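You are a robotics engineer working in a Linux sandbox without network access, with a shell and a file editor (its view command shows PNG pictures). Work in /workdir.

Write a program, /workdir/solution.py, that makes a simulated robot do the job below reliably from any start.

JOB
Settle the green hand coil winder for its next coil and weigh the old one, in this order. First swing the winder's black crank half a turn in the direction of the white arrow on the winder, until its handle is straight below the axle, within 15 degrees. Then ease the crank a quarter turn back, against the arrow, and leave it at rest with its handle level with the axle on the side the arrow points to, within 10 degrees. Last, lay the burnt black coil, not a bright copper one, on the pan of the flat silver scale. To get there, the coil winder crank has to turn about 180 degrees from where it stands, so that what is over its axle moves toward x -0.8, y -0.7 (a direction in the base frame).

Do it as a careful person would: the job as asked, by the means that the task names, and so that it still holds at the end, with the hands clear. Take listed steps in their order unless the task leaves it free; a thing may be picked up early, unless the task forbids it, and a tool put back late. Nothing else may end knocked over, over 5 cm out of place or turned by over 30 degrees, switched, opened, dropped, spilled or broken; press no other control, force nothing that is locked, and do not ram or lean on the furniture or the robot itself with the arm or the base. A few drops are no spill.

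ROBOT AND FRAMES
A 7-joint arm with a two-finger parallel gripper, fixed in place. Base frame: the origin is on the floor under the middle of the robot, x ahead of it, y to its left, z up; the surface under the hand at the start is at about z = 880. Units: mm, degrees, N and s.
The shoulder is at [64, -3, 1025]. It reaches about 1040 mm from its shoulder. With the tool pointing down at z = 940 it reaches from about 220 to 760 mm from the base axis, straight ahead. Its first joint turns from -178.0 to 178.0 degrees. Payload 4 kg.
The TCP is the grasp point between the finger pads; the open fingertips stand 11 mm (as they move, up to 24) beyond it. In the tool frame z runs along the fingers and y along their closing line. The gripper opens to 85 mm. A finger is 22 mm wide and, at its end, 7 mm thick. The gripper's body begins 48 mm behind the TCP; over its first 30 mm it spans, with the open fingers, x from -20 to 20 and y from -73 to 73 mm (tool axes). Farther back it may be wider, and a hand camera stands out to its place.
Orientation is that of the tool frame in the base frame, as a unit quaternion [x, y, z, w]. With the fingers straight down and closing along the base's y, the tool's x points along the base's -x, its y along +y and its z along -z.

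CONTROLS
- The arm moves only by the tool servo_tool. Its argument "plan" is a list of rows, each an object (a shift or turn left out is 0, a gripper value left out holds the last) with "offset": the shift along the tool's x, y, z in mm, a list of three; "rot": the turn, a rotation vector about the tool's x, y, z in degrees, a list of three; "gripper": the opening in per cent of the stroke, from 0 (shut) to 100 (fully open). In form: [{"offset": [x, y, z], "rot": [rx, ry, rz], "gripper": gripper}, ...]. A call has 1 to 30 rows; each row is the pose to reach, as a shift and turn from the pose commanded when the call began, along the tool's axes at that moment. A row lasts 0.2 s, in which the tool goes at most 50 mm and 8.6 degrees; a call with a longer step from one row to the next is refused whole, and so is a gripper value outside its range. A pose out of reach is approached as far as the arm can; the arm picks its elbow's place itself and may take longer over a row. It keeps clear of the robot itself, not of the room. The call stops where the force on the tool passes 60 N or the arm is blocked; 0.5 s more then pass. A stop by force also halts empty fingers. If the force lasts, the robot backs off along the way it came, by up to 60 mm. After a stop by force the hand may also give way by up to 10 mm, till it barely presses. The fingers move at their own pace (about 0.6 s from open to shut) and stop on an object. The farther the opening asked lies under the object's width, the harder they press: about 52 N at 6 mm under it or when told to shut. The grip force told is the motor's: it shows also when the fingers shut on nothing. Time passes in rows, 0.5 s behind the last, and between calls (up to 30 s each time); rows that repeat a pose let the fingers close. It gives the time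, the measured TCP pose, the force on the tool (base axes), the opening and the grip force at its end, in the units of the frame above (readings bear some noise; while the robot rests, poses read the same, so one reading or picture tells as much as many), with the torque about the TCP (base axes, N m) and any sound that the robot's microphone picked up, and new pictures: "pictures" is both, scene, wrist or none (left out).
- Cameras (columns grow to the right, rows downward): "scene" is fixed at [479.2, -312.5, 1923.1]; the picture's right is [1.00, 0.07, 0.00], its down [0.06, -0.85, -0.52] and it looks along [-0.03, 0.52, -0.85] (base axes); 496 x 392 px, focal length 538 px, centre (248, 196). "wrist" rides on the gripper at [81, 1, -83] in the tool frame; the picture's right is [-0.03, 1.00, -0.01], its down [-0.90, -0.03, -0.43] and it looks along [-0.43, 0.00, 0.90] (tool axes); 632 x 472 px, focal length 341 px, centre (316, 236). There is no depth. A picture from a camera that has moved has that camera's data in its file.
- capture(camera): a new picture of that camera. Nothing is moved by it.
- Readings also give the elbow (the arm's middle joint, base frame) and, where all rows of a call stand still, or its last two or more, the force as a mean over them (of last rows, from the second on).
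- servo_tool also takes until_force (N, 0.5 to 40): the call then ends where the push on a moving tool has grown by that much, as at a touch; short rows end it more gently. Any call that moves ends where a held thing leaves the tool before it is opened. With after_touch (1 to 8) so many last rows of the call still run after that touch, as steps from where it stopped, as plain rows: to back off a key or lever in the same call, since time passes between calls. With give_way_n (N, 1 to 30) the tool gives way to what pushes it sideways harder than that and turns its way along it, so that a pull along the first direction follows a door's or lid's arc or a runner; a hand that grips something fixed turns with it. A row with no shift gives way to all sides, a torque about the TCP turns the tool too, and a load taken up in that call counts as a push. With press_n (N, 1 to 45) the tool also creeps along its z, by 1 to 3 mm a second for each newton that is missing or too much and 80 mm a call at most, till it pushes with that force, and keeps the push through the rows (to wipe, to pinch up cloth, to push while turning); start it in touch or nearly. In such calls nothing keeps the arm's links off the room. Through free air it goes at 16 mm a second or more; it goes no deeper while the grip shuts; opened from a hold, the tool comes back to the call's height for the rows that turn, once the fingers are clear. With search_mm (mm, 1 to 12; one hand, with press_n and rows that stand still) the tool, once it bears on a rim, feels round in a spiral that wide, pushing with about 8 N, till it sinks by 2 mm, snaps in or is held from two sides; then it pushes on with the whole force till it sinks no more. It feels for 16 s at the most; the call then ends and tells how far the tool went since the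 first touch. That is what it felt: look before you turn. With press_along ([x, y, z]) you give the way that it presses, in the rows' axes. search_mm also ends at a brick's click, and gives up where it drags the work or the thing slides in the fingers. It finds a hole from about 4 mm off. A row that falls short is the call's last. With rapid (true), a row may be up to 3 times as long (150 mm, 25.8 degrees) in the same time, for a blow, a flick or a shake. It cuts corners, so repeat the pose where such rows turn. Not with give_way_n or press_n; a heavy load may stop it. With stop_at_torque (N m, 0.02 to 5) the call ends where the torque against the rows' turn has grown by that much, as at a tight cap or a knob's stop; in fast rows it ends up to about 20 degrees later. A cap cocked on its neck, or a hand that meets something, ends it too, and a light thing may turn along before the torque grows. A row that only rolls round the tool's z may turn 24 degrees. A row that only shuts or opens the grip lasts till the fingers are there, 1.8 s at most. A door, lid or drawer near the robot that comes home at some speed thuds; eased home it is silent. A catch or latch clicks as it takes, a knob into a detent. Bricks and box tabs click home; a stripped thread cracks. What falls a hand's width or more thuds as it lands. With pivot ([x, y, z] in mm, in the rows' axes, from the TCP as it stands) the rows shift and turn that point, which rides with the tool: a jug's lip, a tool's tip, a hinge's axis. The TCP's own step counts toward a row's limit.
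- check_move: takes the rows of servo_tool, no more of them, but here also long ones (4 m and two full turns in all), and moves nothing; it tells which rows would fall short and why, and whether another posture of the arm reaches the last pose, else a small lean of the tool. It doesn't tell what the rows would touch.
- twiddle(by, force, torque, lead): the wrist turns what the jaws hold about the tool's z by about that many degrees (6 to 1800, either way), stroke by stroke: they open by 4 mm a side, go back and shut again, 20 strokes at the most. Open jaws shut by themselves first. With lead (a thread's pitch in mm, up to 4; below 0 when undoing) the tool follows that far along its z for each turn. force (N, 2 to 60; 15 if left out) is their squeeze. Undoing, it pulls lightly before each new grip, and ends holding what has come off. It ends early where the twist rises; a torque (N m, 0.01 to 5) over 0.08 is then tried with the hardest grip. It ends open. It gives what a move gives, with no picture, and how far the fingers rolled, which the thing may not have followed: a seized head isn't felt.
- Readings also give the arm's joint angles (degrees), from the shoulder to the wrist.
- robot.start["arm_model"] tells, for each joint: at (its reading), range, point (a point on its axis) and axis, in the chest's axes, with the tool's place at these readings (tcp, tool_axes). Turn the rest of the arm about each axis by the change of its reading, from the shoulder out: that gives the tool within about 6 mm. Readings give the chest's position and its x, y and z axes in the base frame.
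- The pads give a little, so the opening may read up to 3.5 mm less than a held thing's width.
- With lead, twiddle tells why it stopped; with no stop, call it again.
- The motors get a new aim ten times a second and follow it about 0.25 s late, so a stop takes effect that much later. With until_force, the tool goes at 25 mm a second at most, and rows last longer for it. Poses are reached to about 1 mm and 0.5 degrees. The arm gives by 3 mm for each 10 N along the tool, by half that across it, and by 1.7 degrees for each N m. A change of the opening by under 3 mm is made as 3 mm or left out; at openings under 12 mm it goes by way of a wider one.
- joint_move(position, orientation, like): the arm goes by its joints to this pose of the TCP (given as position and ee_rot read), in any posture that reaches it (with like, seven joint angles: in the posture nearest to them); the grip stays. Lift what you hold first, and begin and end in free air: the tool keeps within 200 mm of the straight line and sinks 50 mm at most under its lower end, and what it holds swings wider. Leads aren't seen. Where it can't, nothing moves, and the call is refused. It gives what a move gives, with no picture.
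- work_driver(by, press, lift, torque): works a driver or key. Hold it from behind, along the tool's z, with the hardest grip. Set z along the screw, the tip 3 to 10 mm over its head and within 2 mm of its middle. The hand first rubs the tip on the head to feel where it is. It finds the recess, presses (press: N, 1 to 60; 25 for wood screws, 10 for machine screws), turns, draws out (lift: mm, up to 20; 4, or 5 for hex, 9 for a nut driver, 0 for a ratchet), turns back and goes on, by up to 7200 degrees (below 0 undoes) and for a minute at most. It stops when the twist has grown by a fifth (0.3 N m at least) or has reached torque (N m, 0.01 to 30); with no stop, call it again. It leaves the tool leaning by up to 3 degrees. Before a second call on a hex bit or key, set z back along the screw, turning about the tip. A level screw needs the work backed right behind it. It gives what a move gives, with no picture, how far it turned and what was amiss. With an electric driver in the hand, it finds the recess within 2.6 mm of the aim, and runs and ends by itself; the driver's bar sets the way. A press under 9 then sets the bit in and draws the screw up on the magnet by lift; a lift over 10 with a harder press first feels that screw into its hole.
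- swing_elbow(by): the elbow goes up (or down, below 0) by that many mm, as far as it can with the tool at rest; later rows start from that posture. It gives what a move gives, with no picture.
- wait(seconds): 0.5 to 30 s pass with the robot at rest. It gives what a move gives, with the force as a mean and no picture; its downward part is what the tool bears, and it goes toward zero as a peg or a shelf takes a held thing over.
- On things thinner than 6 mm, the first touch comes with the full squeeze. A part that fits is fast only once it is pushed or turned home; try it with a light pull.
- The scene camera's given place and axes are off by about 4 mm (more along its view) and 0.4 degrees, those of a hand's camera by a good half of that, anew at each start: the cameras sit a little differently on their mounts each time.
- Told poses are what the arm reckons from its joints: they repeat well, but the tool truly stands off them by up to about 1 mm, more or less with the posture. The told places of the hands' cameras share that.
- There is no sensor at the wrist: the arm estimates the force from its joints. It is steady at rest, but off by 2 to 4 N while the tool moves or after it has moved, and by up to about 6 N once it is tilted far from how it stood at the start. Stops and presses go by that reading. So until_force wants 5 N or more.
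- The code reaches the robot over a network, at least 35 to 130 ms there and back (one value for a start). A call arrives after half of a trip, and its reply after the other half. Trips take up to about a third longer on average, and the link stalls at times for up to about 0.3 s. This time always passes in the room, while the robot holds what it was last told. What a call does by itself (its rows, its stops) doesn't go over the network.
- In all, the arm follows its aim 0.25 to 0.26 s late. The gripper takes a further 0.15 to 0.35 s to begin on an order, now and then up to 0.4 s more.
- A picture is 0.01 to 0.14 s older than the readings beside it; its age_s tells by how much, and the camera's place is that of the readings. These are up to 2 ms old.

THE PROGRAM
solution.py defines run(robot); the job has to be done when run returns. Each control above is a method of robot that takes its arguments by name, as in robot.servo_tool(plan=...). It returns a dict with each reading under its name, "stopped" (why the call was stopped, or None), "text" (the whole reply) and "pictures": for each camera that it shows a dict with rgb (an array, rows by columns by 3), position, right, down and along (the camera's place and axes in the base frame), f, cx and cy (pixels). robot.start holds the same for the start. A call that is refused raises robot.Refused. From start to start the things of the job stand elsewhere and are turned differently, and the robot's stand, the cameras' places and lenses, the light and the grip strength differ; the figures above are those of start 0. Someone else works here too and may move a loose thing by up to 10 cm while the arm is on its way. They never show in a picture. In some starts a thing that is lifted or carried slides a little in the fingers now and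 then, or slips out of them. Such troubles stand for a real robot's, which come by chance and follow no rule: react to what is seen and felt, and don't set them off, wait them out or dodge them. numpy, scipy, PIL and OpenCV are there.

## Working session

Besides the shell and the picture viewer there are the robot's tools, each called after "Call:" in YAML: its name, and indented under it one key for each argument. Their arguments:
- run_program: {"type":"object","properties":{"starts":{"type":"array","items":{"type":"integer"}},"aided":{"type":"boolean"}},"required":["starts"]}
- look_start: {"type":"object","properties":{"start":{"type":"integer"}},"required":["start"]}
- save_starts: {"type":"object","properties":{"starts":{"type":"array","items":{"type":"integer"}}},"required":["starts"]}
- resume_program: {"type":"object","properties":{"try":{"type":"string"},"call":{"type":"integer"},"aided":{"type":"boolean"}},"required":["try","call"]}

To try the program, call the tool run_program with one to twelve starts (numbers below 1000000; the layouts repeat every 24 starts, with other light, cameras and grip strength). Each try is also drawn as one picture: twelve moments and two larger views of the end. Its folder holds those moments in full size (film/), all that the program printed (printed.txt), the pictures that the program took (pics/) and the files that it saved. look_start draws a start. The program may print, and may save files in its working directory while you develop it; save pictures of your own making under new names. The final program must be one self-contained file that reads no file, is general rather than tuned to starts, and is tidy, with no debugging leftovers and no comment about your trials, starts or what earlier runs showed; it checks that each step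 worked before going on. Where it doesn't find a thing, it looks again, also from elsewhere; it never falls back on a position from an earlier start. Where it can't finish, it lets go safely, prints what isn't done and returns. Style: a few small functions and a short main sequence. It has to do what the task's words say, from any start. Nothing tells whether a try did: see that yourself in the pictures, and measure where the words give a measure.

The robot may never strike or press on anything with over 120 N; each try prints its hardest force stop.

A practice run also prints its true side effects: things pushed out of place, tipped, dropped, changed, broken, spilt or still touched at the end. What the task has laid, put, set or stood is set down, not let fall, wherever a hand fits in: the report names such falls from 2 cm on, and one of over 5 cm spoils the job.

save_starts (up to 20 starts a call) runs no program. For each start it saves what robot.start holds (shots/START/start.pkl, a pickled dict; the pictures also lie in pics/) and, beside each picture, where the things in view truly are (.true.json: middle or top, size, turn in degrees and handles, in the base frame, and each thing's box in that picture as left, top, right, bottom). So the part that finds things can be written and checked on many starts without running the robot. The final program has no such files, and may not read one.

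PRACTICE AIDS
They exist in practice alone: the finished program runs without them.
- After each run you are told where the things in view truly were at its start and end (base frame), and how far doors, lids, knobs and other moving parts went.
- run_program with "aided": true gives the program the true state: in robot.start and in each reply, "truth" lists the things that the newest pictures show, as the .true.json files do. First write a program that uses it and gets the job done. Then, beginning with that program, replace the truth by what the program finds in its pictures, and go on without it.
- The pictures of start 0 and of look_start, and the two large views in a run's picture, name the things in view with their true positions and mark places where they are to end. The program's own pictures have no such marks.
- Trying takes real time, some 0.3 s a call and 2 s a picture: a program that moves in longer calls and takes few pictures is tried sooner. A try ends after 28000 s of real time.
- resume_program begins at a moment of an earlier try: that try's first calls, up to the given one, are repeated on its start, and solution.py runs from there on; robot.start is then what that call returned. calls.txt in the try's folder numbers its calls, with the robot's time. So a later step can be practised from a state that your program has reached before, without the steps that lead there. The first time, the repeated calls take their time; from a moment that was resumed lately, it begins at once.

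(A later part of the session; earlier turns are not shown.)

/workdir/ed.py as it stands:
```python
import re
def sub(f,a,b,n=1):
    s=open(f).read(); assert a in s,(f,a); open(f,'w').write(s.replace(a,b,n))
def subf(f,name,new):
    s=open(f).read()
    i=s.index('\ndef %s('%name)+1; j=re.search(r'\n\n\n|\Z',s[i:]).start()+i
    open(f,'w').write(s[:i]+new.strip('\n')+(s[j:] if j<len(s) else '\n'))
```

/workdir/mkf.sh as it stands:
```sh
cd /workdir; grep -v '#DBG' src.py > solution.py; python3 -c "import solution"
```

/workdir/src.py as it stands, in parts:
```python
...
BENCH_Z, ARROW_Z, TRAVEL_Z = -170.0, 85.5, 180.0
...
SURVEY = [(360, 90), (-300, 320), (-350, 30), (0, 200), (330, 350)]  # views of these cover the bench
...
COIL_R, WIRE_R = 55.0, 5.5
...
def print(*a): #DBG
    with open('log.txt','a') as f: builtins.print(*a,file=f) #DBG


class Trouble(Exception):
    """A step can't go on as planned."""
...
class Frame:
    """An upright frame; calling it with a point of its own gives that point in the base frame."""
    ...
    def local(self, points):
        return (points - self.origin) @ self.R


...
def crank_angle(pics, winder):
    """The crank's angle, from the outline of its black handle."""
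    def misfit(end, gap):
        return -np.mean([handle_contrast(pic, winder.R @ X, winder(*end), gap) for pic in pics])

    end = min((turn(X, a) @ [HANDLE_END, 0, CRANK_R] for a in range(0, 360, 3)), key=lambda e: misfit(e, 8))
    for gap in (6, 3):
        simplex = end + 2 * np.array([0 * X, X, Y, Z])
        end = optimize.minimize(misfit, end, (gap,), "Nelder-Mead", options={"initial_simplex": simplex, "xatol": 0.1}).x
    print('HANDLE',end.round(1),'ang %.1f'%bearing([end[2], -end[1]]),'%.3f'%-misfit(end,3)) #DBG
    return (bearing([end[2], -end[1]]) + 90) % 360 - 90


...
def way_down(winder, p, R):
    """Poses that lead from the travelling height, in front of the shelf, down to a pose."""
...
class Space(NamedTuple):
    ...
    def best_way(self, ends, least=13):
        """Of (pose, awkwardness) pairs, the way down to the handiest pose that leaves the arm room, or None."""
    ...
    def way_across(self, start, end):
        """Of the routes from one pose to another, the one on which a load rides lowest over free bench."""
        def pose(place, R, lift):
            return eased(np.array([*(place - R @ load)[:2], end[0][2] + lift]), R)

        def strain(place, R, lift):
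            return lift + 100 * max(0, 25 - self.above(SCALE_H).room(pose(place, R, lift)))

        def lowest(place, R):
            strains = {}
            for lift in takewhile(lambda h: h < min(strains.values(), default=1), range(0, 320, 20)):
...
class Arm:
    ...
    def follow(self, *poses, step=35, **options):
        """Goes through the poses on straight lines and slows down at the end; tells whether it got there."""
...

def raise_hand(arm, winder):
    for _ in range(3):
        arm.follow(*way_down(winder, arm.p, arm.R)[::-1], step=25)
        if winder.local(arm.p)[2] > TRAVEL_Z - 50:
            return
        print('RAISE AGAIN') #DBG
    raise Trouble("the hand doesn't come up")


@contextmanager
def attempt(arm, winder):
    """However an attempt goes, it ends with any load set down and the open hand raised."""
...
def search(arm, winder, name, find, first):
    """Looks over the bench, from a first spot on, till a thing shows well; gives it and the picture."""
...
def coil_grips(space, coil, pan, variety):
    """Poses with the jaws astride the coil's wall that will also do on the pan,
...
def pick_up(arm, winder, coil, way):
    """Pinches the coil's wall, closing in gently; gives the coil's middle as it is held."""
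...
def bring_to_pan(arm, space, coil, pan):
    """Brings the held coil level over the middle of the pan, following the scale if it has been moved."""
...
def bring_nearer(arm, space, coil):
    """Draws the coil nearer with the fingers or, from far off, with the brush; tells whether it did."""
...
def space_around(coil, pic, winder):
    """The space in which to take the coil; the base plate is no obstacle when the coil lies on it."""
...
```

Call:
run_program:
  starts: [2412,2413,2414,2415,2416,2417,2418,2419,2420,2421,2422,2423]

```text
start 2412: the program ran to its end; ended at 219 s after 119 calls; force stops 0; side effects: none; picture: runs/047_start2412/film.png
truly, at the start (base frame, mm): coil winder crank middle [523.0, 75.0, 1058.0], turned to 0.0 degrees (shut 0.0, open 360.0); burnt black coil middle [770.0, 275.0, 887.0], turned 17.0 degrees; wire scale pan top [581.0, -422.0, 900.0], turned -83.0 degrees; turn counter hand middle [489.0, -26.0, 1095.0], turned to 0.0 degrees (shut 0.0, open 360.0)
truly, at the end (base frame, mm): coil winder crank middle [517.0, 74.0, 1052.0], turned to 91.9 degrees (shut 0.0, open 360.0); burnt black coil middle [581.0, -420.0, 905.0], turned -37.0 degrees; wire scale pan top [581.0, -422.0, 900.0], turned -83.0 degrees; winder wire reel middle [760.0, 119.0, 982.0], turned to 91.9 degrees (shut 0.0, open 360.0)
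truly, parts that move: coil winder crank turns from 0 (shut) to 360 (open) degrees: 0 at the start, 0 to 173.2 on the way, 91.9 at the end; turn counter hand turns from 0 (shut) to 360 (open) degrees: 0 at the start, 0 to 1.7 on the way, 0.9 at the end; winder wire reel turns from 0 (shut) to 360 (open) degrees: 0 at the start, 0 to 173.2 on the way, 91.9 at the end; wire scale tare button slides from 0 (shut) to 2 (open) mm: -0 at the start, -0 to -0 on the way, -0 at the end

start 2413: the program ran to its end; ended at 181 s after 100 calls; force stops 0; side effects: none; picture: runs/047_start2413/film.png
truly, at the start (base frame, mm): coil winder crank middle [219.0, 319.0, 1055.0], turned to 0.0 degrees (shut 0.0, open 360.0); burnt black coil middle [373.0, 742.0, 884.0], turned -133.0 degrees; wire scale pan top [670.0, 45.0, 897.0], turned -60.0 degrees; wire scale tare button middle [607.0, -55.0, 898.0], slid to -0.0 (shut 0.0, open 2.0)
truly, at the end (base frame, mm): coil winder crank middle [214.0, 315.0, 1049.0], turned to 90.0 degrees (shut 0.0, open 360.0); burnt black coil middle [671.0, 45.0, 902.0], turned -150.0 degrees; wire scale pan top [670.0, 45.0, 897.0], turned -60.0 degrees; winder wire reel middle [383.0, 496.0, 979.0], turned to 90.0 degrees (shut 0.0, open 360.0)
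truly, parts that move: coil winder crank turns from 0 (shut) to 360 (open) degrees: 0 at the start, 0 to 180.1 on the way, 90 at the end; wire scale tare button slides from 0 (shut) to 2 (open) mm: -0 at the start, -0 to -0 on the way, -0 at the end; winder wire reel turns from 0 (shut) to 360 (open) degrees: 0 at the start, 0 to 180.1 on the way, 90 at the end; turn counter hand turns from 0 (shut) to 360 (open) degrees: 0 at the start, 0 to 1.8 on the way, 0.9 at the end

start 2414: the program ran to its end; ended at 182 s after 96 calls; force stops 0; side effects: none; picture: runs/047_start2414/film.png
truly, at the start (base frame, mm): coil winder crank middle [550.0, 101.0, 1050.0], turned to 0.0 degrees (shut 0.0, open 360.0); burnt black coil middle [870.0, -130.0, 879.0], turned -169.0 degrees; wire scale pan top [309.0, -358.0, 892.0], turned -144.0 degrees; wire scale tare button middle [204.0, -306.0, 893.0], slid to -0.0 (shut 0.0, open 2.0); wire scale middle [299.0, -344.0, 883.0], turned -144.0 degrees; baking oven door middle [-69.0, -607.0, 1339.0], turned to 0.0 degrees (shut 0.0, open 110.0)
truly, at the end (base frame, mm): coil winder crank middle [546.0, 106.0, 1043.0], turned to 91.8 degrees (shut 0.0, open 360.0); burnt black coil middle [317.0, -359.0, 897.0], turned 134.0 degrees; turn counter hand middle [452.0, 58.0, 1087.0], turned to 0.9 degrees (shut 0.0, open 360.0); winder wire reel middle [743.0, -44.0, 974.0], turned to 91.8 degrees (shut 0.0, open 360.0)
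truly, parts that move: coil winder crank turns from 0 (shut) to 360 (open) degrees: 0 at the start, -2.7 to 184 on the way, 91.8 at the end; wire scale tare button slides from 0 (shut) to 2 (open) mm: -0 at the start, -0 to -0 on the way, -0 at the end; baking oven door turns from 0 (shut) to 110 (open) degrees: 0 at the start, 0 to 0 on the way, 0 at the end; winder wire reel turns from 0 (shut) to 360 (open) degrees: 0 at the start, -2.7 to 184 on the way, 91.8 at the end; turn counter hand turns from 0 (shut) to 360 (open) degrees: 0 at the start, 0 to 1.8 on the way, 0.9 at the end; socket switch turns from -7 (shut) to 7 (open) degrees: -7 at the start, -7 to -7 on the way, -7 at the end; second socket switch turns from -7 (shut) to 7 (open) degrees: 7 at the start, 7 to 7 on the way, 7 at the end; right side bench drawer slides from 0 (shut) to 415 (open) mm: 0 at the start, 0 to 0 on the way, 0 at the end

start 2415: the program ran to its end; ended at 170 s after 97 calls; force stops 0; side effects: none; picture: runs/047_start2415/film.png
truly, at the start (base frame, mm): coil winder crank middle [142.0, 412.0, 1055.0], turned to 0.0 degrees (shut 0.0, open 360.0); burnt black coil middle [272.0, 758.0, 884.0], turned 76.0 degrees; wire scale pan top [505.0, 62.0, 897.0], turned -45.0 degrees; turn counter hand middle [178.0, 312.0, 1092.0], turned to 0.0 degrees (shut 0.0, open 360.0); winder wire reel middle [300.0, 594.0, 979.0], turned to 0.0 degrees (shut 0.0, open 360.0)
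truly, at the end (base frame, mm): coil winder crank middle [138.0, 408.0, 1049.0], turned to 90.7 degrees (shut 0.0, open 360.0); burnt black coil middle [502.0, 62.0, 902.0], turned 60.0 degrees; wire scale pan top [505.0, 62.0, 897.0], turned -45.0 degrees; winder wire reel middle [300.0, 594.0, 979.0], turned to 90.7 degrees (shut 0.0, open 360.0)
truly, parts that move: coil winder crank turns from 0 (shut) to 360 (open) degrees: 0 at the start, -0.1 to 179.8 on the way, 90.7 at the end; turn counter hand turns from 0 (shut) to 360 (open) degrees: 0 at the start, 0 to 1.8 on the way, 0.9 at the end; winder wire reel turns from 0 (shut) to 360 (open) degrees: 0 at the start, -0.1 to 179.8 on the way, 90.7 at the end; wire scale tare button slides from 0 (shut) to 2 (open) mm: -0 at the start, -0 to -0 on the way, -0 at the end

start 2416: the program ran to its end; ended at 190 s after 100 calls; force stops 0; side effects: none; picture: runs/047_start2416/film.png
truly, at the start (base frame, mm): coil winder crank middle [393.0, 204.0, 1061.0], turned to 0.0 degrees (shut 0.0, open 360.0); burnt black coil middle [737.0, 355.0, 890.0], turned 153.0 degrees; wire scale pan top [522.0, -293.0, 903.0], turned -98.0 degrees; turn counter hand middle [354.0, 104.0, 1098.0], turned to 0.0 degrees (shut 0.0, open 360.0); wire scale middle [504.0, -291.0, 894.0], turned -98.0 degrees
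truly, at the end (base frame, mm): coil winder crank middle [386.0, 204.0, 1055.0], turned to 89.9 degrees (shut 0.0, open 360.0); burnt black coil middle [523.0, -292.0, 908.0], turned 89.0 degrees; wire scale pan top [522.0, -293.0, 903.0], turned -98.0 degrees; winder wire reel middle [631.0, 237.0, 985.0], turned to 89.9 degrees (shut 0.0, open 360.0)
truly, parts that move: coil winder crank turns from 0 (shut) to 360 (open) degrees: 0 at the start, 0 to 180.9 on the way, 89.9 at the end; turn counter hand turns from 0 (shut) to 360 (open) degrees: 0 at the start, 0 to 1.8 on the way, 0.9 at the end; winder wire reel turns from 0 (shut) to 360 (open) degrees: 0 at the start, 0 to 180.9 on the way, 89.9 at the end; wire scale tare button slides from 0 (shut) to 2 (open) mm: -0 at the start, -0 to -0 on the way, -0 at the end; right side bench drawer slides from 0 (shut) to 415 (open) mm: 0 at the start, 0 to 0 on the way, 0 at the end; socket switch turns from -7 (shut) to 7 (open) degrees: -7 at the start, -7 to -7 on the way, -7 at the end; second socket switch turns from -7 (shut) to 7 (open) degrees: 7 at the start, 7 to 7 on the way, 7 at the end

start 2417: the program ran to its end; ended at 193 s after 114 calls; force stops 0; side effects: none; picture: runs/047_start2417/film.png
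truly, at the start (base frame, mm): coil winder crank middle [351.0, -258.0, 1056.0], turned to 0.0 degrees (shut 0.0, open 360.0); burnt black coil middle [695.0, -286.0, 885.0], turned 98.0 degrees; wire scale pan top [136.0, -723.0, 897.0], turned -140.0 degrees
truly, at the end (base frame, mm): coil winder crank middle [346.0, -254.0, 1049.0], turned to 90.3 degrees (shut 0.0, open 360.0); burnt black coil middle [134.0, -718.0, 903.0], turned 44.0 degrees; wire scale pan top [136.0, -723.0, 897.0], turned -140.0 degrees; winder wire reel middle [551.0, -393.0, 980.0], turned to 90.3 degrees (shut 0.0, open 360.0)
truly, parts that move: coil winder crank turns from 0 (shut) to 360 (open) degrees: 0 at the start, -0.8 to 180.1 on the way, 90.3 at the end; winder wire reel turns from 0 (shut) to 360 (open) degrees: 0 at the start, -0.8 to 180.1 on the way, 90.3 at the end; turn counter hand turns from 0 (shut) to 360 (open) degrees: 0 at the start, 0 to 1.8 on the way, 0.9 at the end; wire scale tare button slides from 0 (shut) to 2 (open) mm: -0 at the start, -0 to -0 on the way, -0 at the end; socket switch turns from -7 (shut) to 7 (open) degrees: -7 at the start, -7 to -7 on the way, -7 at the end; second socket switch turns from -7 (shut) to 7 (open) degrees: 7 at the start, 7 to 7 on the way, 7 at the end

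start 2418: the program ran to its end; ended at 189 s after 101 calls; force stops 0; side effects: none; picture: runs/047_start2418/film.png
truly, at the start (base frame, mm): coil winder crank middle [330.0, 258.0, 1065.0], turned to 0.0 degrees (shut 0.0, open 360.0); burnt black coil middle [726.0, 375.0, 894.0], turned -113.0 degrees; wire scale pan top [313.0, -151.0, 907.0], turned -115.0 degrees; turn counter hand middle [276.0, 167.0, 1102.0], turned to 0.0 degrees (shut 0.0, open 360.0); winder wire reel middle [571.0, 252.0, 989.0], turned to 0.0 degrees (shut 0.0, open 360.0); wire scale middle [297.0, -144.0, 898.0], turned -115.0 degrees
truly, at the end (base frame, mm): coil winder crank middle [324.0, 259.0, 1059.0], turned to 88.5 degrees (shut 0.0, open 360.0); burnt black coil middle [317.0, -151.0, 912.0], turned 136.0 degrees; wire scale pan top [313.0, -151.0, 907.0], turned -115.0 degrees; turn counter hand middle [275.0, 167.0, 1102.0], turned to 0.9 degrees (shut 0.0, open 360.0); winder wire reel middle [571.0, 252.0, 989.0], turned to 88.5 degrees (shut 0.0, open 360.0); wire scale middle [297.0, -144.0, 898.0], turned -115.0 degrees
truly, parts that move: coil winder crank turns from 0 (shut) to 360 (open) degrees: 0 at the start, -0.2 to 179.8 on the way, 88.5 at the end; turn counter hand turns from 0 (shut) to 360 (open) degrees: 0 at the start, 0 to 1.8 on the way, 0.9 at the end; winder wire reel turns from 0 (shut) to 360 (open) degrees: 0 at the start, -0.2 to 179.8 on the way, 88.5 at the end; wire scale tare button slides from 0 (shut) to 2 (open) mm: -0 at the start, -0 to -0 on the way, -0 at the end

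start 2419: the program ran to its end; ended at 200 s after 108 calls; force stops 0; side effects: none; picture: runs/047_start2419/film.png
truly, at the start (base frame, mm): coil winder crank middle [325.0, 637.0, 1052.0], turned to 0.0 degrees (shut 0.0, open 360.0); burnt black coil middle [186.0, 736.0, 881.0], turned -10.0 degrees; wire scale pan top [685.0, 413.0, 894.0], turned -39.0 degrees; wire scale tare button middle [662.0, 297.0, 895.0], slid to -0.0 (shut 0.0, open 2.0)
truly, at the end (base frame, mm): coil winder crank middle [321.0, 632.0, 1046.0], turned to 92.4 degrees (shut 0.0, open 360.0); burnt black coil middle [686.0, 414.0, 899.0], turned -46.0 degrees; wire scale pan top [685.0, 413.0, 894.0], turned -39.0 degrees; turn counter hand middle [372.0, 541.0, 1089.0], turned to 0.9 degrees (shut 0.0, open 360.0); winder wire reel middle [460.0, 836.0, 976.0], turned to 92.4 degrees (shut 0.0, open 360.0); wire scale middle [674.0, 399.0, 885.0], turned -39.0 degrees
truly, parts that move: coil winder crank turns from 0 (shut) to 360 (open) degrees: 0 at the start, 0 to 174.6 on the way, 92.4 at the end; wire scale tare button slides from 0 (shut) to 2 (open) mm: -0 at the start, -0 to -0 on the way, -0 at the end; winder wire reel turns from 0 (shut) to 360 (open) degrees: 0 at the start, 0 to 174.6 on the way, 92.4 at the end; turn counter hand turns from 0 (shut) to 360 (open) degrees: 0 at the start, 0 to 1.7 on the way, 0.9 at the end; vice jaw slides from 0 (shut) to 80 (open) mm: -0 at the start, -0 to -0 on the way, -0 at the end

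start 2420: the program ran to its end; ended at 243 s after 130 calls; force stops 0; side effects: none; picture: runs/047_start2420/film.png
truly, at the start (base frame, mm): coil winder crank middle [367.0, -250.0, 1057.0], turned to 0.0 degrees (shut 0.0, open 360.0); burnt black coil middle [725.0, -381.0, 886.0], turned 3.0 degrees; wire scale pan top [83.0, -696.0, 898.0], turned -129.0 degrees; turn counter hand middle [264.0, -279.0, 1094.0], turned to 0.0 degrees (shut 0.0, open 360.0); winder wire reel middle [537.0, -421.0, 980.0], turned to 0.0 degrees (shut 0.0, open 360.0)
truly, at the end (base frame, mm): coil winder crank middle [363.0, -245.0, 1050.0], turned to 92.5 degrees (shut 0.0, open 360.0); burnt black coil middle [83.0, -693.0, 904.0], turned -71.0 degrees; wire scale pan top [83.0, -696.0, 898.0], turned -129.0 degrees; winder wire reel middle [537.0, -421.0, 980.0], turned to 92.5 degrees (shut 0.0, open 360.0)
truly, parts that move: coil winder crank turns from 0 (shut) to 360 (open) degrees: 0 at the start, 0 to 176.3 on the way, 92.5 at the end; turn counter hand turns from 0 (shut) to 360 (open) degrees: 0 at the start, 0 to 1.8 on the way, 0.9 at the end; winder wire reel turns from 0 (shut) to 360 (open) degrees: 0 at the start, 0 to 176.3 on the way, 92.5 at the end; wire scale tare button slides from 0 (shut) to 2 (open) mm: -0 at the start, -0 to -0 on the way, -0 at the end

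start 2421: the program ran to its end; ended at 169 s after 96 calls; force stops 0; side effects: none; picture: runs/047_start2421/film.png
truly, at the start (base frame, mm): coil winder crank middle [214.0, 391.0, 1061.0], turned to 0.0 degrees (shut 0.0, open 360.0); burnt black coil middle [282.0, 727.0, 890.0], turned 165.0 degrees; wire scale pan top [626.0, 57.0, 903.0], turned -56.0 degrees; wire scale tare button middle [570.0, -46.0, 904.0], slid to -0.0 (shut 0.0, open 2.0); wire scale middle [611.0, 47.0, 894.0], turned -56.0 degrees
truly, at the end (base frame, mm): coil winder crank middle [209.0, 386.0, 1055.0], turned to 90.8 degrees (shut 0.0, open 360.0); burnt black coil middle [626.0, 55.0, 908.0], turned 99.0 degrees; wire scale pan top [626.0, 57.0, 903.0], turned -56.0 degrees; winder wire reel middle [361.0, 581.0, 985.0], turned to 90.8 degrees (shut 0.0, open 360.0)
truly, parts that move: coil winder crank turns from 0 (shut) to 360 (open) degrees: 0 at the start, 0 to 178.3 on the way, 90.8 at the end; wire scale tare button slides from 0 (shut) to 2 (open) mm: -0 at the start, -0 to -0 on the way, -0 at the end; winder wire reel turns from 0 (shut) to 360 (open) degrees: 0 at the start, 0 to 178.3 on the way, 90.8 at the end; turn counter hand turns from 0 (shut) to 360 (open) degrees: 0 at the start, 0 to 1.8 on the way, 0.9 at the end

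start 2422: the program ran to its end; ended at 266 s after 135 calls; force stops 0; side effects: none; picture: runs/047_start2422/film.png
truly, at the start (base frame, mm): coil winder crank middle [476.0, 208.0, 1057.0], turned to 0.0 degrees (shut 0.0, open 360.0); burnt black coil middle [867.0, 521.0, 886.0], turned -21.0 degrees; wire scale pan top [618.0, -287.0, 899.0], turned -67.0 degrees; turn counter hand middle [442.0, 107.0, 1094.0], turned to 0.0 degrees (shut 0.0, open 360.0); winder wire reel middle [713.0, 253.0, 981.0], turned to 0.0 degrees (shut 0.0, open 360.0); varnish brush middle [511.0, 433.0, 889.0], turned -141.0 degrees
truly, at the end (base frame, mm): coil winder crank middle [470.0, 208.0, 1050.0], turned to 92.4 degrees (shut 0.0, open 360.0); burnt black coil middle [615.0, -287.0, 904.0], turned -62.0 degrees; wire scale pan top [618.0, -287.0, 899.0], turned -67.0 degrees; winder wire reel middle [713.0, 253.0, 981.0], turned to 92.4 degrees (shut 0.0, open 360.0)
truly, parts that move: coil winder crank turns from 0 (shut) to 360 (open) degrees: 0 at the start, 0 to 175.2 on the way, 92.4 at the end; turn counter hand turns from 0 (shut) to 360 (open) degrees: 0 at the start, 0 to 1.8 on the way, 0.9 at the end; winder wire reel turns from 0 (shut) to 360 (open) degrees: 0 at the start, 0 to 175.2 on the way, 92.4 at the end; wire scale tare button slides from 0 (shut) to 2 (open) mm: -0 at the start, -0 to -0 on the way, -0 at the end

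start 2423: the program ran to its end; ended at 173 s after 95 calls; force stops 0; side effects: none; picture: runs/047_start2423/film.png
truly, at the start (base frame, mm): coil winder crank middle [647.0, 67.0, 1057.0], turned to 0.0 degrees (shut 0.0, open 360.0); burnt black coil middle [790.0, 244.0, 886.0], turned -98.0 degrees; wire scale pan top [695.0, -418.0, 898.0], turned -90.0 degrees; turn counter hand middle [612.0, -34.0, 1094.0], turned to 0.0 degrees (shut 0.0, open 360.0)
truly, at the end (base frame, mm): coil winder crank middle [641.0, 66.0, 1050.0], turned to 91.5 degrees (shut 0.0, open 360.0); burnt black coil middle [695.0, -420.0, 904.0], turned -164.0 degrees; wire scale pan top [695.0, -418.0, 898.0], turned -90.0 degrees; turn counter hand middle [612.0, -34.0, 1094.0], turned to 0.9 degrees (shut 0.0, open 360.0); winder wire reel middle [885.0, 110.0, 980.0], turned to 91.5 degrees (shut 0.0, open 360.0)
truly, parts that move: coil winder crank turns from 0 (shut) to 360 (open) degrees: 0 at the start, 0 to 179.6 on the way, 91.5 at the end; turn counter hand turns from 0 (shut) to 360 (open) degrees: 0 at the start, 0 to 1.8 on the way, 0.9 at the end; winder wire reel turns from 0 (shut) to 360 (open) degrees: 0 at the start, 0 to 179.6 on the way, 91.5 at the end; wire scale tare button slides from 0 (shut) to 2 (open) mm: -0 at the start, -0 to -0 on the way, -0 at the end
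```

```bash
cd /workdir && python3 an.py 047 | sed 's/<load slipped out>//g'
```

```text
2412: j118 H174 H174 H95 H92 W27 <coil has moved.> W27 T0.4/0 W29 T24.5/3 DONE H92
2413: j45 H181 H181 H88 W27 T0.2/1 W64 T24.6/-29 DONE H89
2414: j77 H182 H182 H92 W24 T-1.5/-11 W28 T28.0/16 DONE H91
2415: j26 H180 H180 H91 W38 T2.0/-1 W44 T27.5/2 DONE H91 SHORT:(row 5: the arm would meet the
2416: j73 H181 H181 H90 W27 T0.4/-2 W94 T24.0/15 DONE H90
2417: j24 H180 H180 H85 H90 W29 T0.0/1 W37 T23.9/8 DONE H90
2418: j66 H180 H180 H90 W25 T-1.8/7 W33 T22.2/57 DONE H90
2419: j65 H175 H175 H94 H90 W49 T3.7/-8 W53 T27.6/-3 DONE H90
2420: j31 H176 H176 H90 W29 <coil has moved.> W28 T1.8/-7 W48 LOST@172.9  W18 T1.4/5 W33 T25.2/16 DONE H91
2421: j113 H178 H178 H92 W26 T0.5/-1 W37 T24.1/10 DONE H90
2422: j46 H175 H175 H90 W6 W19 T0.4/8 DRAG W27 T1.5/0 W42 LOST@193.1  W13 T0.4/9 W70 T30.9/-39 DONE H90
2423: j66 H180 H180 H90 W31 T1.7/-6 W27 T25.2/3 DONE H90
```

```bash
cd /workdir && python3 - <<'E'
from ed import *
f='src.py'
subf(f,'raise_hand','''
def raise_hand(arm, winder):
    """Takes the hand up to the travelling height, and makes sure that it is there."""
    for _ in range(4):
        if winder.local(arm.p)[2] > TRAVEL_Z - 50:
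            return
        arm.follow(*way_down(winder, arm.p, arm.R)[::-1], step=25)
    raise Trouble("the hand doesn't come up")
''')
sub(f,'''"""Of the routes from one pose to another, the one on which a load rides lowest over free bench."""''','''"""Of the routes from one pose to another, the one on which a load rides lowest over free bench
        that is within reach."""''')
E
sh mkf.sh; wc -l solution.py; python3 -m pyflakes solution.py 2>&1 | head; awk 'length>120{print FILENAME": "FNR": "length}' solution.py; grep -nE 'open\(|print\(|DBG|truth|start [0-9]' solution.py; python3 - <<'E'
import ast,re
s=open('/workdir/solution.py').read();t=ast.parse(s)
names=[n.name for n in ast.walk(t) if isinstance(n,(ast.FunctionDef,ast.ClassDef))]+[n.id for n in ast.walk(t) if isinstance(n,ast.Name) and isinstance(n.ctx,ast.Store)]+[a.asname or a.name for n in ast.walk(t) if isinstance(n,(ast.Import,ast.ImportFrom)) for a in n.names]
print('unused',[n for n in set(names) if len(re.findall(r'\b%s\b'%n,s))<2])
print(sorted([(n.end_lineno-n.lineno+1,n.name) for n in ast.walk(t) if isinstance(n,ast.FunctionDef)])[-6:], '\n\n\n\n' in s)
E
```

```text
861 solution.py
python3.13: No module named pyflakes
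solution.py: 203: 121
518:        print(f"Attempt broken off: {trouble}.")
859:        print(f"Stopped: {trouble}.")
861:        print(f"Not done: {name}.")
unused ['__call__', 'run']
[(16, 'swing'), (18, 'take_brush'), (20, 'find_arrow'), (20, 'weigh_coil'), (23, 'rake_nearer'), (30, 'way_across')] False
```

```bash
cd /workdir && python3 - <<'E'
from ed import *
f='src.py'
sub(f,'> TRAVEL_Z - 50','> TRAVEL_Z - 30')
sub(f,'''        simplex = end + 2 * np.array([0 * X, X, Y, Z])
        end = optimize.minimize(misfit, end, (gap,), "Nelder-Mead", options={"initial_simplex": simplex, "xatol": 0.1}).x
''','''        options = {"initial_simplex": end + 2 * np.array([0 * X, X, Y, Z]), "xatol": 0.1}
        end = optimize.minimize(misfit, end, (gap,), "Nelder-Mead", options=options).x
''')
subf(f,'weigh_coil','''
def move_coil(arm, space, coil, pan, variety):
    """Lays the coil on the pan, or draws it nearer if it can't be taken; tells whether it was laid."""
    grips = list(coil_grips(space, coil, pan(0, 0, WIRE_R), variety))
    way = space.best_way(grips)
    if way is None and bring_nearer(arm, space, coil):
        return False
    way = way or space.best_way(grips, least=0)
    if way is None:
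        raise Trouble("there is no room to take the coil")
    with attempt(arm, space.winder):
        bring_to_pan(arm, space, pick_up(arm, space.winder, coil, way), pan)
        return True
    return False


def weigh_coil(arm, winder):
    """Moves the black coil till it has been laid on the pan and is seen to lie on its middle."""
    pan, coil = (Frame(winder(x, y, BENCH_Z), 0) for x, y in SURVEY[:2])
    laid = False
    for tries in range(20):
        pan, _ = search(arm, winder, "scale", find_pan, pan.origin)
        coil, pic = search(arm, winder, "black coil", find_coil, pan.origin if laid else coil.origin)
        if laid and norm(pan.local(coil.origin)[:2]) < 10:
            print('DONE', pan.local(coil.origin).round(1)) #DBG
            return
        laid = move_coil(arm, space_around(coil.origin, pic, winder), coil.origin, pan, min(8, 3 * tries))
    raise Trouble("the coil doesn't come to lie on the pan")
''')
E
sh mkf.sh; md5sum solution.py; grep -c DBG solution.py
```

```text
ee3d657871fe927fa7cdb6be6e3a2d24  solution.py
0
```

Call:
run_program:
  starts: [48000,48001,48002,48003,48004,48005,48006,48007,48008,48009,48010,48011]

```text
start 48000: the program ran to its end; ended at 185 s after 100 calls; force stops 0; side effects: none; picture: runs/048_start48000/film.png
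truly, at the start (base frame, mm): coil winder crank middle [271.0, 377.0, 1056.0], turned to 0.0 degrees (shut 0.0, open 360.0); burnt black coil middle [541.0, 696.0, 885.0], turned 120.0 degrees; wire scale pan top [699.0, 71.0, 897.0], turned -67.0 degrees; turn counter hand middle [303.0, 275.0, 1093.0], turned to 0.0 degrees (shut 0.0, open 360.0); winder wire reel middle [437.0, 552.0, 980.0], turned to 0.0 degrees (shut 0.0, open 360.0); varnish brush middle [214.0, 596.0, 888.0], turned -104.0 degrees
truly, at the end (base frame, mm): coil winder crank middle [266.0, 373.0, 1049.0], turned to 90.0 degrees (shut 0.0, open 360.0); burnt black coil middle [700.0, 73.0, 903.0], turned 132.0 degrees; wire scale pan top [699.0, 71.0, 897.0], turned -67.0 degrees; winder wire reel middle [437.0, 552.0, 980.0], turned to 90.0 degrees (shut 0.0, open 360.0)
truly, parts that move: coil winder crank turns from 0 (shut) to 360 (open) degrees: 0 at the start, -2.5 to 187.1 on the way, 90 at the end; turn counter hand turns from 0 (shut) to 360 (open) degrees: 0 at the start, 0 to 1.8 on the way, 0.9 at the end; winder wire reel turns from 0 (shut) to 360 (open) degrees: 0 at the start, -2.5 to 187.1 on the way, 90 at the end; wire scale tare button slides from 0 (shut) to 2 (open) mm: -0 at the start, -0 to -0 on the way, -0 at the end; left side bench drawer slides from 0 (shut) to 415 (open) mm: 0 at the start, 0 to 0 on the way, 0 at the end; socket switch turns from -7 (shut) to 7 (open) degrees: -7 at the start, -7 to -7 on the way, -7 at the end; second socket switch turns from -7 (shut) to 7 (open) degrees: 7 at the start, 7 to 7 on the way, 7 at the end

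start 48001: the program ran to its end; ended at 177 s after 95 calls; force stops 0; side effects: none; picture: runs/048_start48001/film.png
truly, at the start (base frame, mm): coil winder crank middle [346.0, -272.0, 1047.0], turned to 0.0 degrees (shut 0.0, open 360.0); burnt black coil middle [728.0, -455.0, 876.0], turned 0.0 degrees; wire scale pan top [55.0, -568.0, 889.0], turned -151.0 degrees; turn counter hand middle [243.0, -298.0, 1084.0], turned to 0.0 degrees (shut 0.0, open 360.0); winder wire reel middle [512.0, -446.0, 971.0], turned to 0.0 degrees (shut 0.0, open 360.0)
truly, at the end (base frame, mm): coil winder crank middle [342.0, -267.0, 1040.0], turned to 93.3 degrees (shut 0.0, open 360.0); burnt black coil middle [55.0, -568.0, 894.0], turned -97.0 degrees; wire scale pan top [55.0, -568.0, 889.0], turned -151.0 degrees; winder wire reel middle [512.0, -446.0, 971.0], turned to 93.3 degrees (shut 0.0, open 360.0); wire scale middle [47.0, -552.0, 880.0], turned -151.0 degrees
truly, parts that move: coil winder crank turns from 0 (shut) to 360 (open) degrees: 0 at the start, 0 to 177.2 on the way, 93.3 at the end; turn counter hand turns from 0 (shut) to 360 (open) degrees: 0 at the start, 0 to 1.8 on the way, 0.9 at the end; winder wire reel turns from 0 (shut) to 360 (open) degrees: 0 at the start, 0 to 177.2 on the way, 93.3 at the end; wire scale tare button slides from 0 (shut) to 2 (open) mm: -0 at the start, -0 to -0 on the way, -0 at the end; left side bench drawer slides from 0 (shut) to 415 (open) mm: 0 at the start, 0 to 0 on the way, 0 at the end

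start 48002: the program ran to its end; ended at 258 s after 134 calls; force stops 0; side effects: none; picture: runs/048_start48002/film.png
truly, at the start (base frame, mm): coil winder crank middle [376.0, -399.0, 1057.0], turned to 0.0 degrees (shut 0.0, open 360.0); burnt black coil middle [698.0, -439.0, 886.0], turned 126.0 degrees; wire scale pan top [53.0, -795.0, 898.0], turned -145.0 degrees; turn counter hand middle [280.0, -447.0, 1094.0], turned to 0.0 degrees (shut 0.0, open 360.0)
truly, at the end (base frame, mm): coil winder crank middle [371.0, -395.0, 1051.0], turned to 89.0 degrees (shut 0.0, open 360.0); burnt black coil middle [52.0, -791.0, 904.0], turned 62.0 degrees; wire scale pan top [53.0, -795.0, 898.0], turned -145.0 degrees; winder wire reel middle [574.0, -536.0, 980.0], turned to 89.0 degrees (shut 0.0, open 360.0)
truly, parts that move: coil winder crank turns from 0 (shut) to 360 (open) degrees: 0 at the start, -0.6 to 182.3 on the way, 89 at the end; turn counter hand turns from 0 (shut) to 360 (open) degrees: 0 at the start, 0 to 1.8 on the way, 0.9 at the end; winder wire reel turns from 0 (shut) to 360 (open) degrees: 0 at the start, -0.6 to 182.3 on the way, 89 at the end; wire scale tare button slides from 0 (shut) to 2 (open) mm: -0 at the start, -0 to -0 on the way, -0 at the end
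Attempt broken off: the coil has moved.
Attempt broken off: the load slipped out of the fingers.

start 48003: the program ran to its end; ended at 190 s after 99 calls; force stops 0; side effects: none; picture: runs/048_start48003/film.png
truly, at the start (base frame, mm): coil winder crank middle [362.0, 279.0, 1050.0], turned to 0.0 degrees (shut 0.0, open 360.0); burnt black coil middle [731.0, 360.0, 879.0], turned 155.0 degrees; wire scale pan top [498.0, -224.0, 892.0], turned -100.0 degrees; turn counter hand middle [325.0, 179.0, 1087.0], turned to 0.0 degrees (shut 0.0, open 360.0); winder wire reel middle [600.0, 316.0, 974.0], turned to 0.0 degrees (shut 0.0, open 360.0)
truly, at the end (base frame, mm): coil winder crank middle [356.0, 279.0, 1044.0], turned to 91.8 degrees (shut 0.0, open 360.0); burnt black coil middle [497.0, -223.0, 897.0], turned 92.0 degrees; wire scale pan top [498.0, -224.0, 892.0], turned -100.0 degrees; turn counter hand middle [325.0, 179.0, 1087.0], turned to 0.9 degrees (shut 0.0, open 360.0); winder wire reel middle [600.0, 316.0, 974.0], turned to 91.8 degrees (shut 0.0, open 360.0)
truly, parts that move: coil winder crank turns from 0 (shut) to 360 (open) degrees: 0 at the start, -0.5 to 181.1 on the way, 91.8 at the end; turn counter hand turns from 0 (shut) to 360 (open) degrees: 0 at the start, 0 to 1.8 on the way, 0.9 at the end; winder wire reel turns from 0 (shut) to 360 (open) degrees: 0 at the start, -0.5 to 181.1 on the way, 91.8 at the end; wire scale tare button slides from 0 (shut) to 2 (open) mm: -0 at the start, -0 to -0 on the way, -0 at the end; baking oven door turns from 0 (shut) to 110 (open) degrees: 0 at the start, 0 to 0 on the way, 0 at the end

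start 48004: the program ran to its end; ended at 258 s after 125 calls; force stops 0; side effects: none; picture: runs/048_start48004/film.png
truly, at the start (base frame, mm): coil winder crank middle [534.0, 364.0, 1054.0], turned to 0.0 degrees (shut 0.0, open 360.0); burnt black coil middle [888.0, 747.0, 883.0], turned 115.0 degrees; wire scale pan top [618.0, -43.0, 895.0], turned -77.0 degrees; turn counter hand middle [499.0, 263.0, 1091.0], turned to 0.0 degrees (shut 0.0, open 360.0)
truly, at the end (base frame, mm): coil winder crank middle [527.0, 363.0, 1048.0], turned to 89.2 degrees (shut 0.0, open 360.0); burnt black coil middle [623.0, -44.0, 901.0], turned 108.0 degrees; wire scale pan top [619.0, -43.0, 895.0], turned -77.0 degrees; turn counter hand middle [499.0, 263.0, 1091.0], turned to 0.9 degrees (shut 0.0, open 360.0); winder wire reel middle [771.0, 408.0, 978.0], turned to 89.2 degrees (shut 0.0, open 360.0); wire scale middle [601.0, -47.0, 886.0], turned -77.0 degrees
truly, parts that move: coil winder crank turns from 0 (shut) to 360 (open) degrees: 0 at the start, -1.5 to 185.1 on the way, 89.2 at the end; turn counter hand turns from 0 (shut) to 360 (open) degrees: 0 at the start, 0 to 1.9 on the way, 0.9 at the end; winder wire reel turns from 0 (shut) to 360 (open) degrees: 0 at the start, -1.5 to 185.1 on the way, 89.2 at the end; wire scale tare button slides from 0 (shut) to 2 (open) mm: -0 at the start, -0 to -0 on the way, -0 at the end; vice jaw slides from 0 (shut) to 80 (open) mm: -0 at the start, -0 to -0 on the way, -0 at the end; vice screw bar turns from 0 (shut) to 200 (open) degrees: -0 at the start, -0 to -0 on the way, -0 at the end

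start 48005: the program ran to its end; ended at 229 s after 122 calls; force stops 0; side effects: none; picture: runs/048_start48005/film.png
truly, at the start (base frame, mm): coil winder crank middle [336.0, -287.0, 1054.0], turned to 0.0 degrees (shut 0.0, open 360.0); burnt black coil middle [716.0, -407.0, 883.0], turned -75.0 degrees; wire scale pan top [48.0, -638.0, 895.0], turned -131.0 degrees; turn counter hand middle [236.0, -325.0, 1090.0], turned to 0.0 degrees (shut 0.0, open 360.0); wire scale tare button middle [-66.0, -610.0, 896.0], slid to -0.0 (shut 0.0, open 2.0)
truly, at the end (base frame, mm): coil winder crank middle [331.0, -282.0, 1047.0], turned to 88.0 degrees (shut 0.0, open 360.0); burnt black coil middle [50.0, -636.0, 901.0], turned -76.0 degrees; wire scale pan top [48.0, -638.0, 895.0], turned -131.0 degrees; winder wire reel middle [521.0, -441.0, 977.0], turned to 88.0 degrees (shut 0.0, open 360.0)
truly, parts that move: coil winder crank turns from 0 (shut) to 360 (open) degrees: 0 at the start, -2.6 to 185.3 on the way, 88 at the end; turn counter hand turns from 0 (shut) to 360 (open) degrees: 0 at the start, 0 to 1.8 on the way, 0.9 at the end; wire scale tare button slides from 0 (shut) to 2 (open) mm: -0 at the start, -0 to -0 on the way, -0 at the end; winder wire reel turns from 0 (shut) to 360 (open) degrees: 0 at the start, -2.6 to 185.3 on the way, 88 at the end
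Attempt broken off: the coil has moved.

start 48006: the program ran to its end; ended at 176 s after 99 calls; force stops 0; side effects: none; picture: runs/048_start48006/film.png
truly, at the start (base frame, mm): coil winder crank middle [498.0, -232.0, 1058.0], turned to 0.0 degrees (shut 0.0, open 360.0); burnt black coil middle [829.0, -209.0, 887.0], turned -170.0 degrees; wire scale pan top [240.0, -558.0, 899.0], turned -129.0 degrees; turn counter hand middle [399.0, -273.0, 1095.0], turned to 0.0 degrees (shut 0.0, open 360.0)
truly, at the end (base frame, mm): coil winder crank middle [493.0, -228.0, 1051.0], turned to 89.7 degrees (shut 0.0, open 360.0); burnt black coil middle [241.0, -558.0, 905.0], turned 119.0 degrees; wire scale pan top [240.0, -558.0, 899.0], turned -129.0 degrees; winder wire reel middle [687.0, -382.0, 981.0], turned to 89.7 degrees (shut 0.0, open 360.0); wire scale middle [226.0, -547.0, 890.0], turned -129.0 degrees
truly, parts that move: coil winder crank turns from 0 (shut) to 360 (open) degrees: 0 at the start, -1.2 to 183.7 on the way, 89.7 at the end; turn counter hand turns from 0 (shut) to 360 (open) degrees: 0 at the start, 0 to 1.8 on the way, 0.9 at the end; winder wire reel turns from 0 (shut) to 360 (open) degrees: 0 at the start, -1.2 to 183.7 on the way, 89.7 at the end; wire scale tare button slides from 0 (shut) to 2 (open) mm: -0 at the start, -0 to -0 on the way, -0 at the end

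start 48007: the program ran to its end; ended at 200 s after 112 calls; force stops 0; side effects: none; picture: runs/048_start48007/film.png
truly, at the start (base frame, mm): coil winder crank middle [461.0, 12.0, 1062.0], turned to 0.0 degrees (shut 0.0, open 360.0); burnt black coil middle [866.0, 133.0, 891.0], turned -50.0 degrees; wire scale pan top [560.0, -489.0, 903.0], turned -87.0 degrees; turn counter hand middle [416.0, -85.0, 1099.0], turned to 0.0 degrees (shut 0.0, open 360.0)
truly, at the end (base frame, mm): coil winder crank middle [454.0, 12.0, 1055.0], turned to 90.6 degrees (shut 0.0, open 360.0); burnt black coil middle [559.0, -490.0, 909.0], turned -90.0 degrees; wire scale pan top [560.0, -489.0, 903.0], turned -87.0 degrees; winder wire reel middle [701.0, 31.0, 985.0], turned to 90.6 degrees (shut 0.0, open 360.0)
truly, parts that move: coil winder crank turns from 0 (shut) to 360 (open) degrees: 0 at the start, -0.5 to 180.3 on the way, 90.6 at the end; turn counter hand turns from 0 (shut) to 360 (open) degrees: 0 at the start, 0 to 1.8 on the way, 0.9 at the end; winder wire reel turns from 0 (shut) to 360 (open) degrees: 0 at the start, -0.5 to 180.3 on the way, 90.6 at the end; wire scale tare button slides from 0 (shut) to 2 (open) mm: -0 at the start, -0 to -0 on the way, -0 at the end
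Attempt broken off: the load slipped out of the fingers.

start 48008: the program ran to its end; ended at 198 s after 113 calls; force stops 0; side effects: none; picture: runs/048_start48008/film.png
truly, at the start (base frame, mm): coil winder crank middle [389.0, -230.0, 1055.0], turned to 0.0 degrees (shut 0.0, open 360.0); burnt black coil middle [770.0, -341.0, 884.0], turned 143.0 degrees; wire scale pan top [126.0, -541.0, 896.0], turned -130.0 degrees; turn counter hand middle [289.0, -266.0, 1092.0], turned to 0.0 degrees (shut 0.0, open 360.0); wire scale tare button middle [11.0, -516.0, 898.0], slid to -0.0 (shut 0.0, open 2.0); wire scale middle [112.0, -530.0, 887.0], turned -130.0 degrees
truly, at the end (base frame, mm): coil winder crank middle [385.0, -225.0, 1049.0], turned to 88.2 degrees (shut 0.0, open 360.0); burnt black coil middle [127.0, -539.0, 902.0], turned 86.0 degrees; wire scale pan top [126.0, -541.0, 896.0], turned -130.0 degrees; winder wire reel middle [572.0, -388.0, 978.0], turned to 88.2 degrees (shut 0.0, open 360.0); wire scale middle [112.0, -530.0, 887.0], turned -130.0 degrees
truly, parts that move: coil winder crank turns from 0 (shut) to 360 (open) degrees: 0 at the start, -0.5 to 183 on the way, 88.2 at the end; turn counter hand turns from 0 (shut) to 360 (open) degrees: 0 at the start, 0 to 1.8 on the way, 0.9 at the end; wire scale tare button slides from 0 (shut) to 2 (open) mm: -0 at the start, -0 to -0 on the way, -0 at the end; winder wire reel turns from 0 (shut) to 360 (open) degrees: 0 at the start, -0.5 to 183 on the way, 88.2 at the end; right side bench drawer slides from 0 (shut) to 415 (open) mm: 0 at the start, 0 to 0 on the way, 0 at the end

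start 48009: the program ran to its end; ended at 241 s after 128 calls; force stops 0; side effects: none; picture: runs/048_start48009/film.png
truly, at the start (base frame, mm): coil winder crank middle [284.0, 301.0, 1066.0], turned to 0.0 degrees (shut 0.0, open 360.0); burnt black coil middle [650.0, 459.0, 895.0], turned -167.0 degrees; wire scale pan top [414.0, -184.0, 907.0], turned -81.0 degrees; turn counter hand middle [243.0, 203.0, 1103.0], turned to 0.0 degrees (shut 0.0, open 360.0); winder wire reel middle [523.0, 329.0, 989.0], turned to 0.0 degrees (shut 0.0, open 360.0)
truly, at the end (base frame, mm): coil winder crank middle [278.0, 301.0, 1059.0], turned to 90.5 degrees (shut 0.0, open 360.0); burnt black coil middle [415.0, -184.0, 913.0], turned -116.0 degrees; wire scale pan top [414.0, -184.0, 907.0], turned -81.0 degrees; winder wire reel middle [523.0, 329.0, 989.0], turned to 90.5 degrees (shut 0.0, open 360.0)
truly, parts that move: coil winder crank turns from 0 (shut) to 360 (open) degrees: 0 at the start, -1.1 to 181.2 on the way, 90.5 at the end; turn counter hand turns from 0 (shut) to 360 (open) degrees: 0 at the start, 0 to 1.8 on the way, 0.9 at the end; winder wire reel turns from 0 (shut) to 360 (open) degrees: 0 at the start, -1.1 to 181.2 on the way, 90.5 at the end; wire scale tare button slides from 0 (shut) to 2 (open) mm: -0 at the start, -0 to -0 on the way, -0 at the end; baking oven door turns from 0 (shut) to 110 (open) degrees: 0 at the start, 0 to 0 on the way, 0 at the end
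Attempt broken off: the load slipped out of the fingers.
Attempt broken off: the load slipped out of the fingers.

start 48010: the program ran to its end; ended at 216 s after 116 calls; force stops 0; side effects: none; picture: runs/048_start48010/film.png
truly, at the start (base frame, mm): coil winder crank middle [437.0, 249.0, 1061.0], turned to 0.0 degrees (shut 0.0, open 360.0); burnt black coil middle [856.0, 483.0, 890.0], turned 50.0 degrees; wire scale pan top [612.0, -246.0, 903.0], turned -99.0 degrees; turn counter hand middle [402.0, 148.0, 1098.0], turned to 0.0 degrees (shut 0.0, open 360.0); winder wire reel middle [674.0, 291.0, 985.0], turned to 0.0 degrees (shut 0.0, open 360.0)
truly, at the end (base frame, mm): coil winder crank middle [430.0, 248.0, 1055.0], turned to 89.0 degrees (shut 0.0, open 360.0); burnt black coil middle [608.0, -242.0, 908.0], turned -10.0 degrees; wire scale pan top [612.0, -246.0, 903.0], turned -99.0 degrees; turn counter hand middle [402.0, 148.0, 1098.0], turned to 0.9 degrees (shut 0.0, open 360.0); winder wire reel middle [674.0, 291.0, 985.0], turned to 89.0 degrees (shut 0.0, open 360.0)
truly, parts that move: coil winder crank turns from 0 (shut) to 360 (open) degrees: 0 at the start, 0 to 181.5 on the way, 89 at the end; turn counter hand turns from 0 (shut) to 360 (open) degrees: 0 at the start, 0 to 1.8 on the way, 0.9 at the end; winder wire reel turns from 0 (shut) to 360 (open) degrees: 0 at the start, 0 to 181.5 on the way, 89 at the end; wire scale tare button slides from 0 (shut) to 2 (open) mm: -0 at the start, -0 to -0 on the way, -0 at the end

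start 48011: the program ran to its end; ended at 254 s after 138 calls; force stops 0; side effects: none; picture: runs/048_start48011/film.png
truly, at the start (base frame, mm): coil winder crank middle [546.0, 3.0, 1053.0], turned to 0.0 degrees (shut 0.0, open 360.0); burnt black coil middle [594.0, 169.0, 882.0], turned -102.0 degrees; wire scale pan top [575.0, -412.0, 894.0], turned -100.0 degrees
truly, at the end (base frame, mm): coil winder crank middle [540.0, 4.0, 1046.0], turned to 91.4 degrees (shut 0.0, open 360.0); burnt black coil middle [575.0, -411.0, 900.0], turned -164.0 degrees; wire scale pan top [575.0, -412.0, 894.0], turned -100.0 degrees; winder wire reel middle [787.0, 13.0, 976.0], turned to 91.4 degrees (shut 0.0, open 360.0); wire scale middle [558.0, -408.0, 885.0], turned -100.0 degrees
truly, parts that move: coil winder crank turns from 0 (shut) to 360 (open) degrees: 0 at the start, 0 to 174.5 on the way, 91.4 at the end; winder wire reel turns from 0 (shut) to 360 (open) degrees: 0 at the start, 0 to 174.5 on the way, 91.4 at the end; wire scale tare button slides from 0 (shut) to 2 (open) mm: -0 at the start, -0 to -0 on the way, -0 at the end; turn counter hand turns from 0 (shut) to 360 (open) degrees: 0 at the start, 0 to 1.7 on the way, 0.9 at the end; left side bench drawer slides from 0 (shut) to 415 (open) mm: 0 at the start, 0 to 0 on the way, 0 at the end; right side bench drawer slides from 0 (shut) to 415 (open) mm: 0 at the start, 0 to 0 on the way, 0 at the end
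Attempt broken off: the coil has moved.
Attempt broken off: the load slipped out of the fingers.
```

```bash
cd /workdir && grep . runs/048*/printed.txt | sed 's/runs.048_start//; s/.printed.txt//'
```

```text
48002:Attempt broken off: the coil has moved.
48002:Attempt broken off: the load slipped out of the fingers.
48005:Attempt broken off: the coil has moved.
48007:Attempt broken off: the load slipped out of the fingers.
48009:Attempt broken off: the load slipped out of the fingers.
48009:Attempt broken off: the load slipped out of the fingers.
48011:Attempt broken off: the coil has moved.
48011:Attempt broken off: the load slipped out of the fingers.
```

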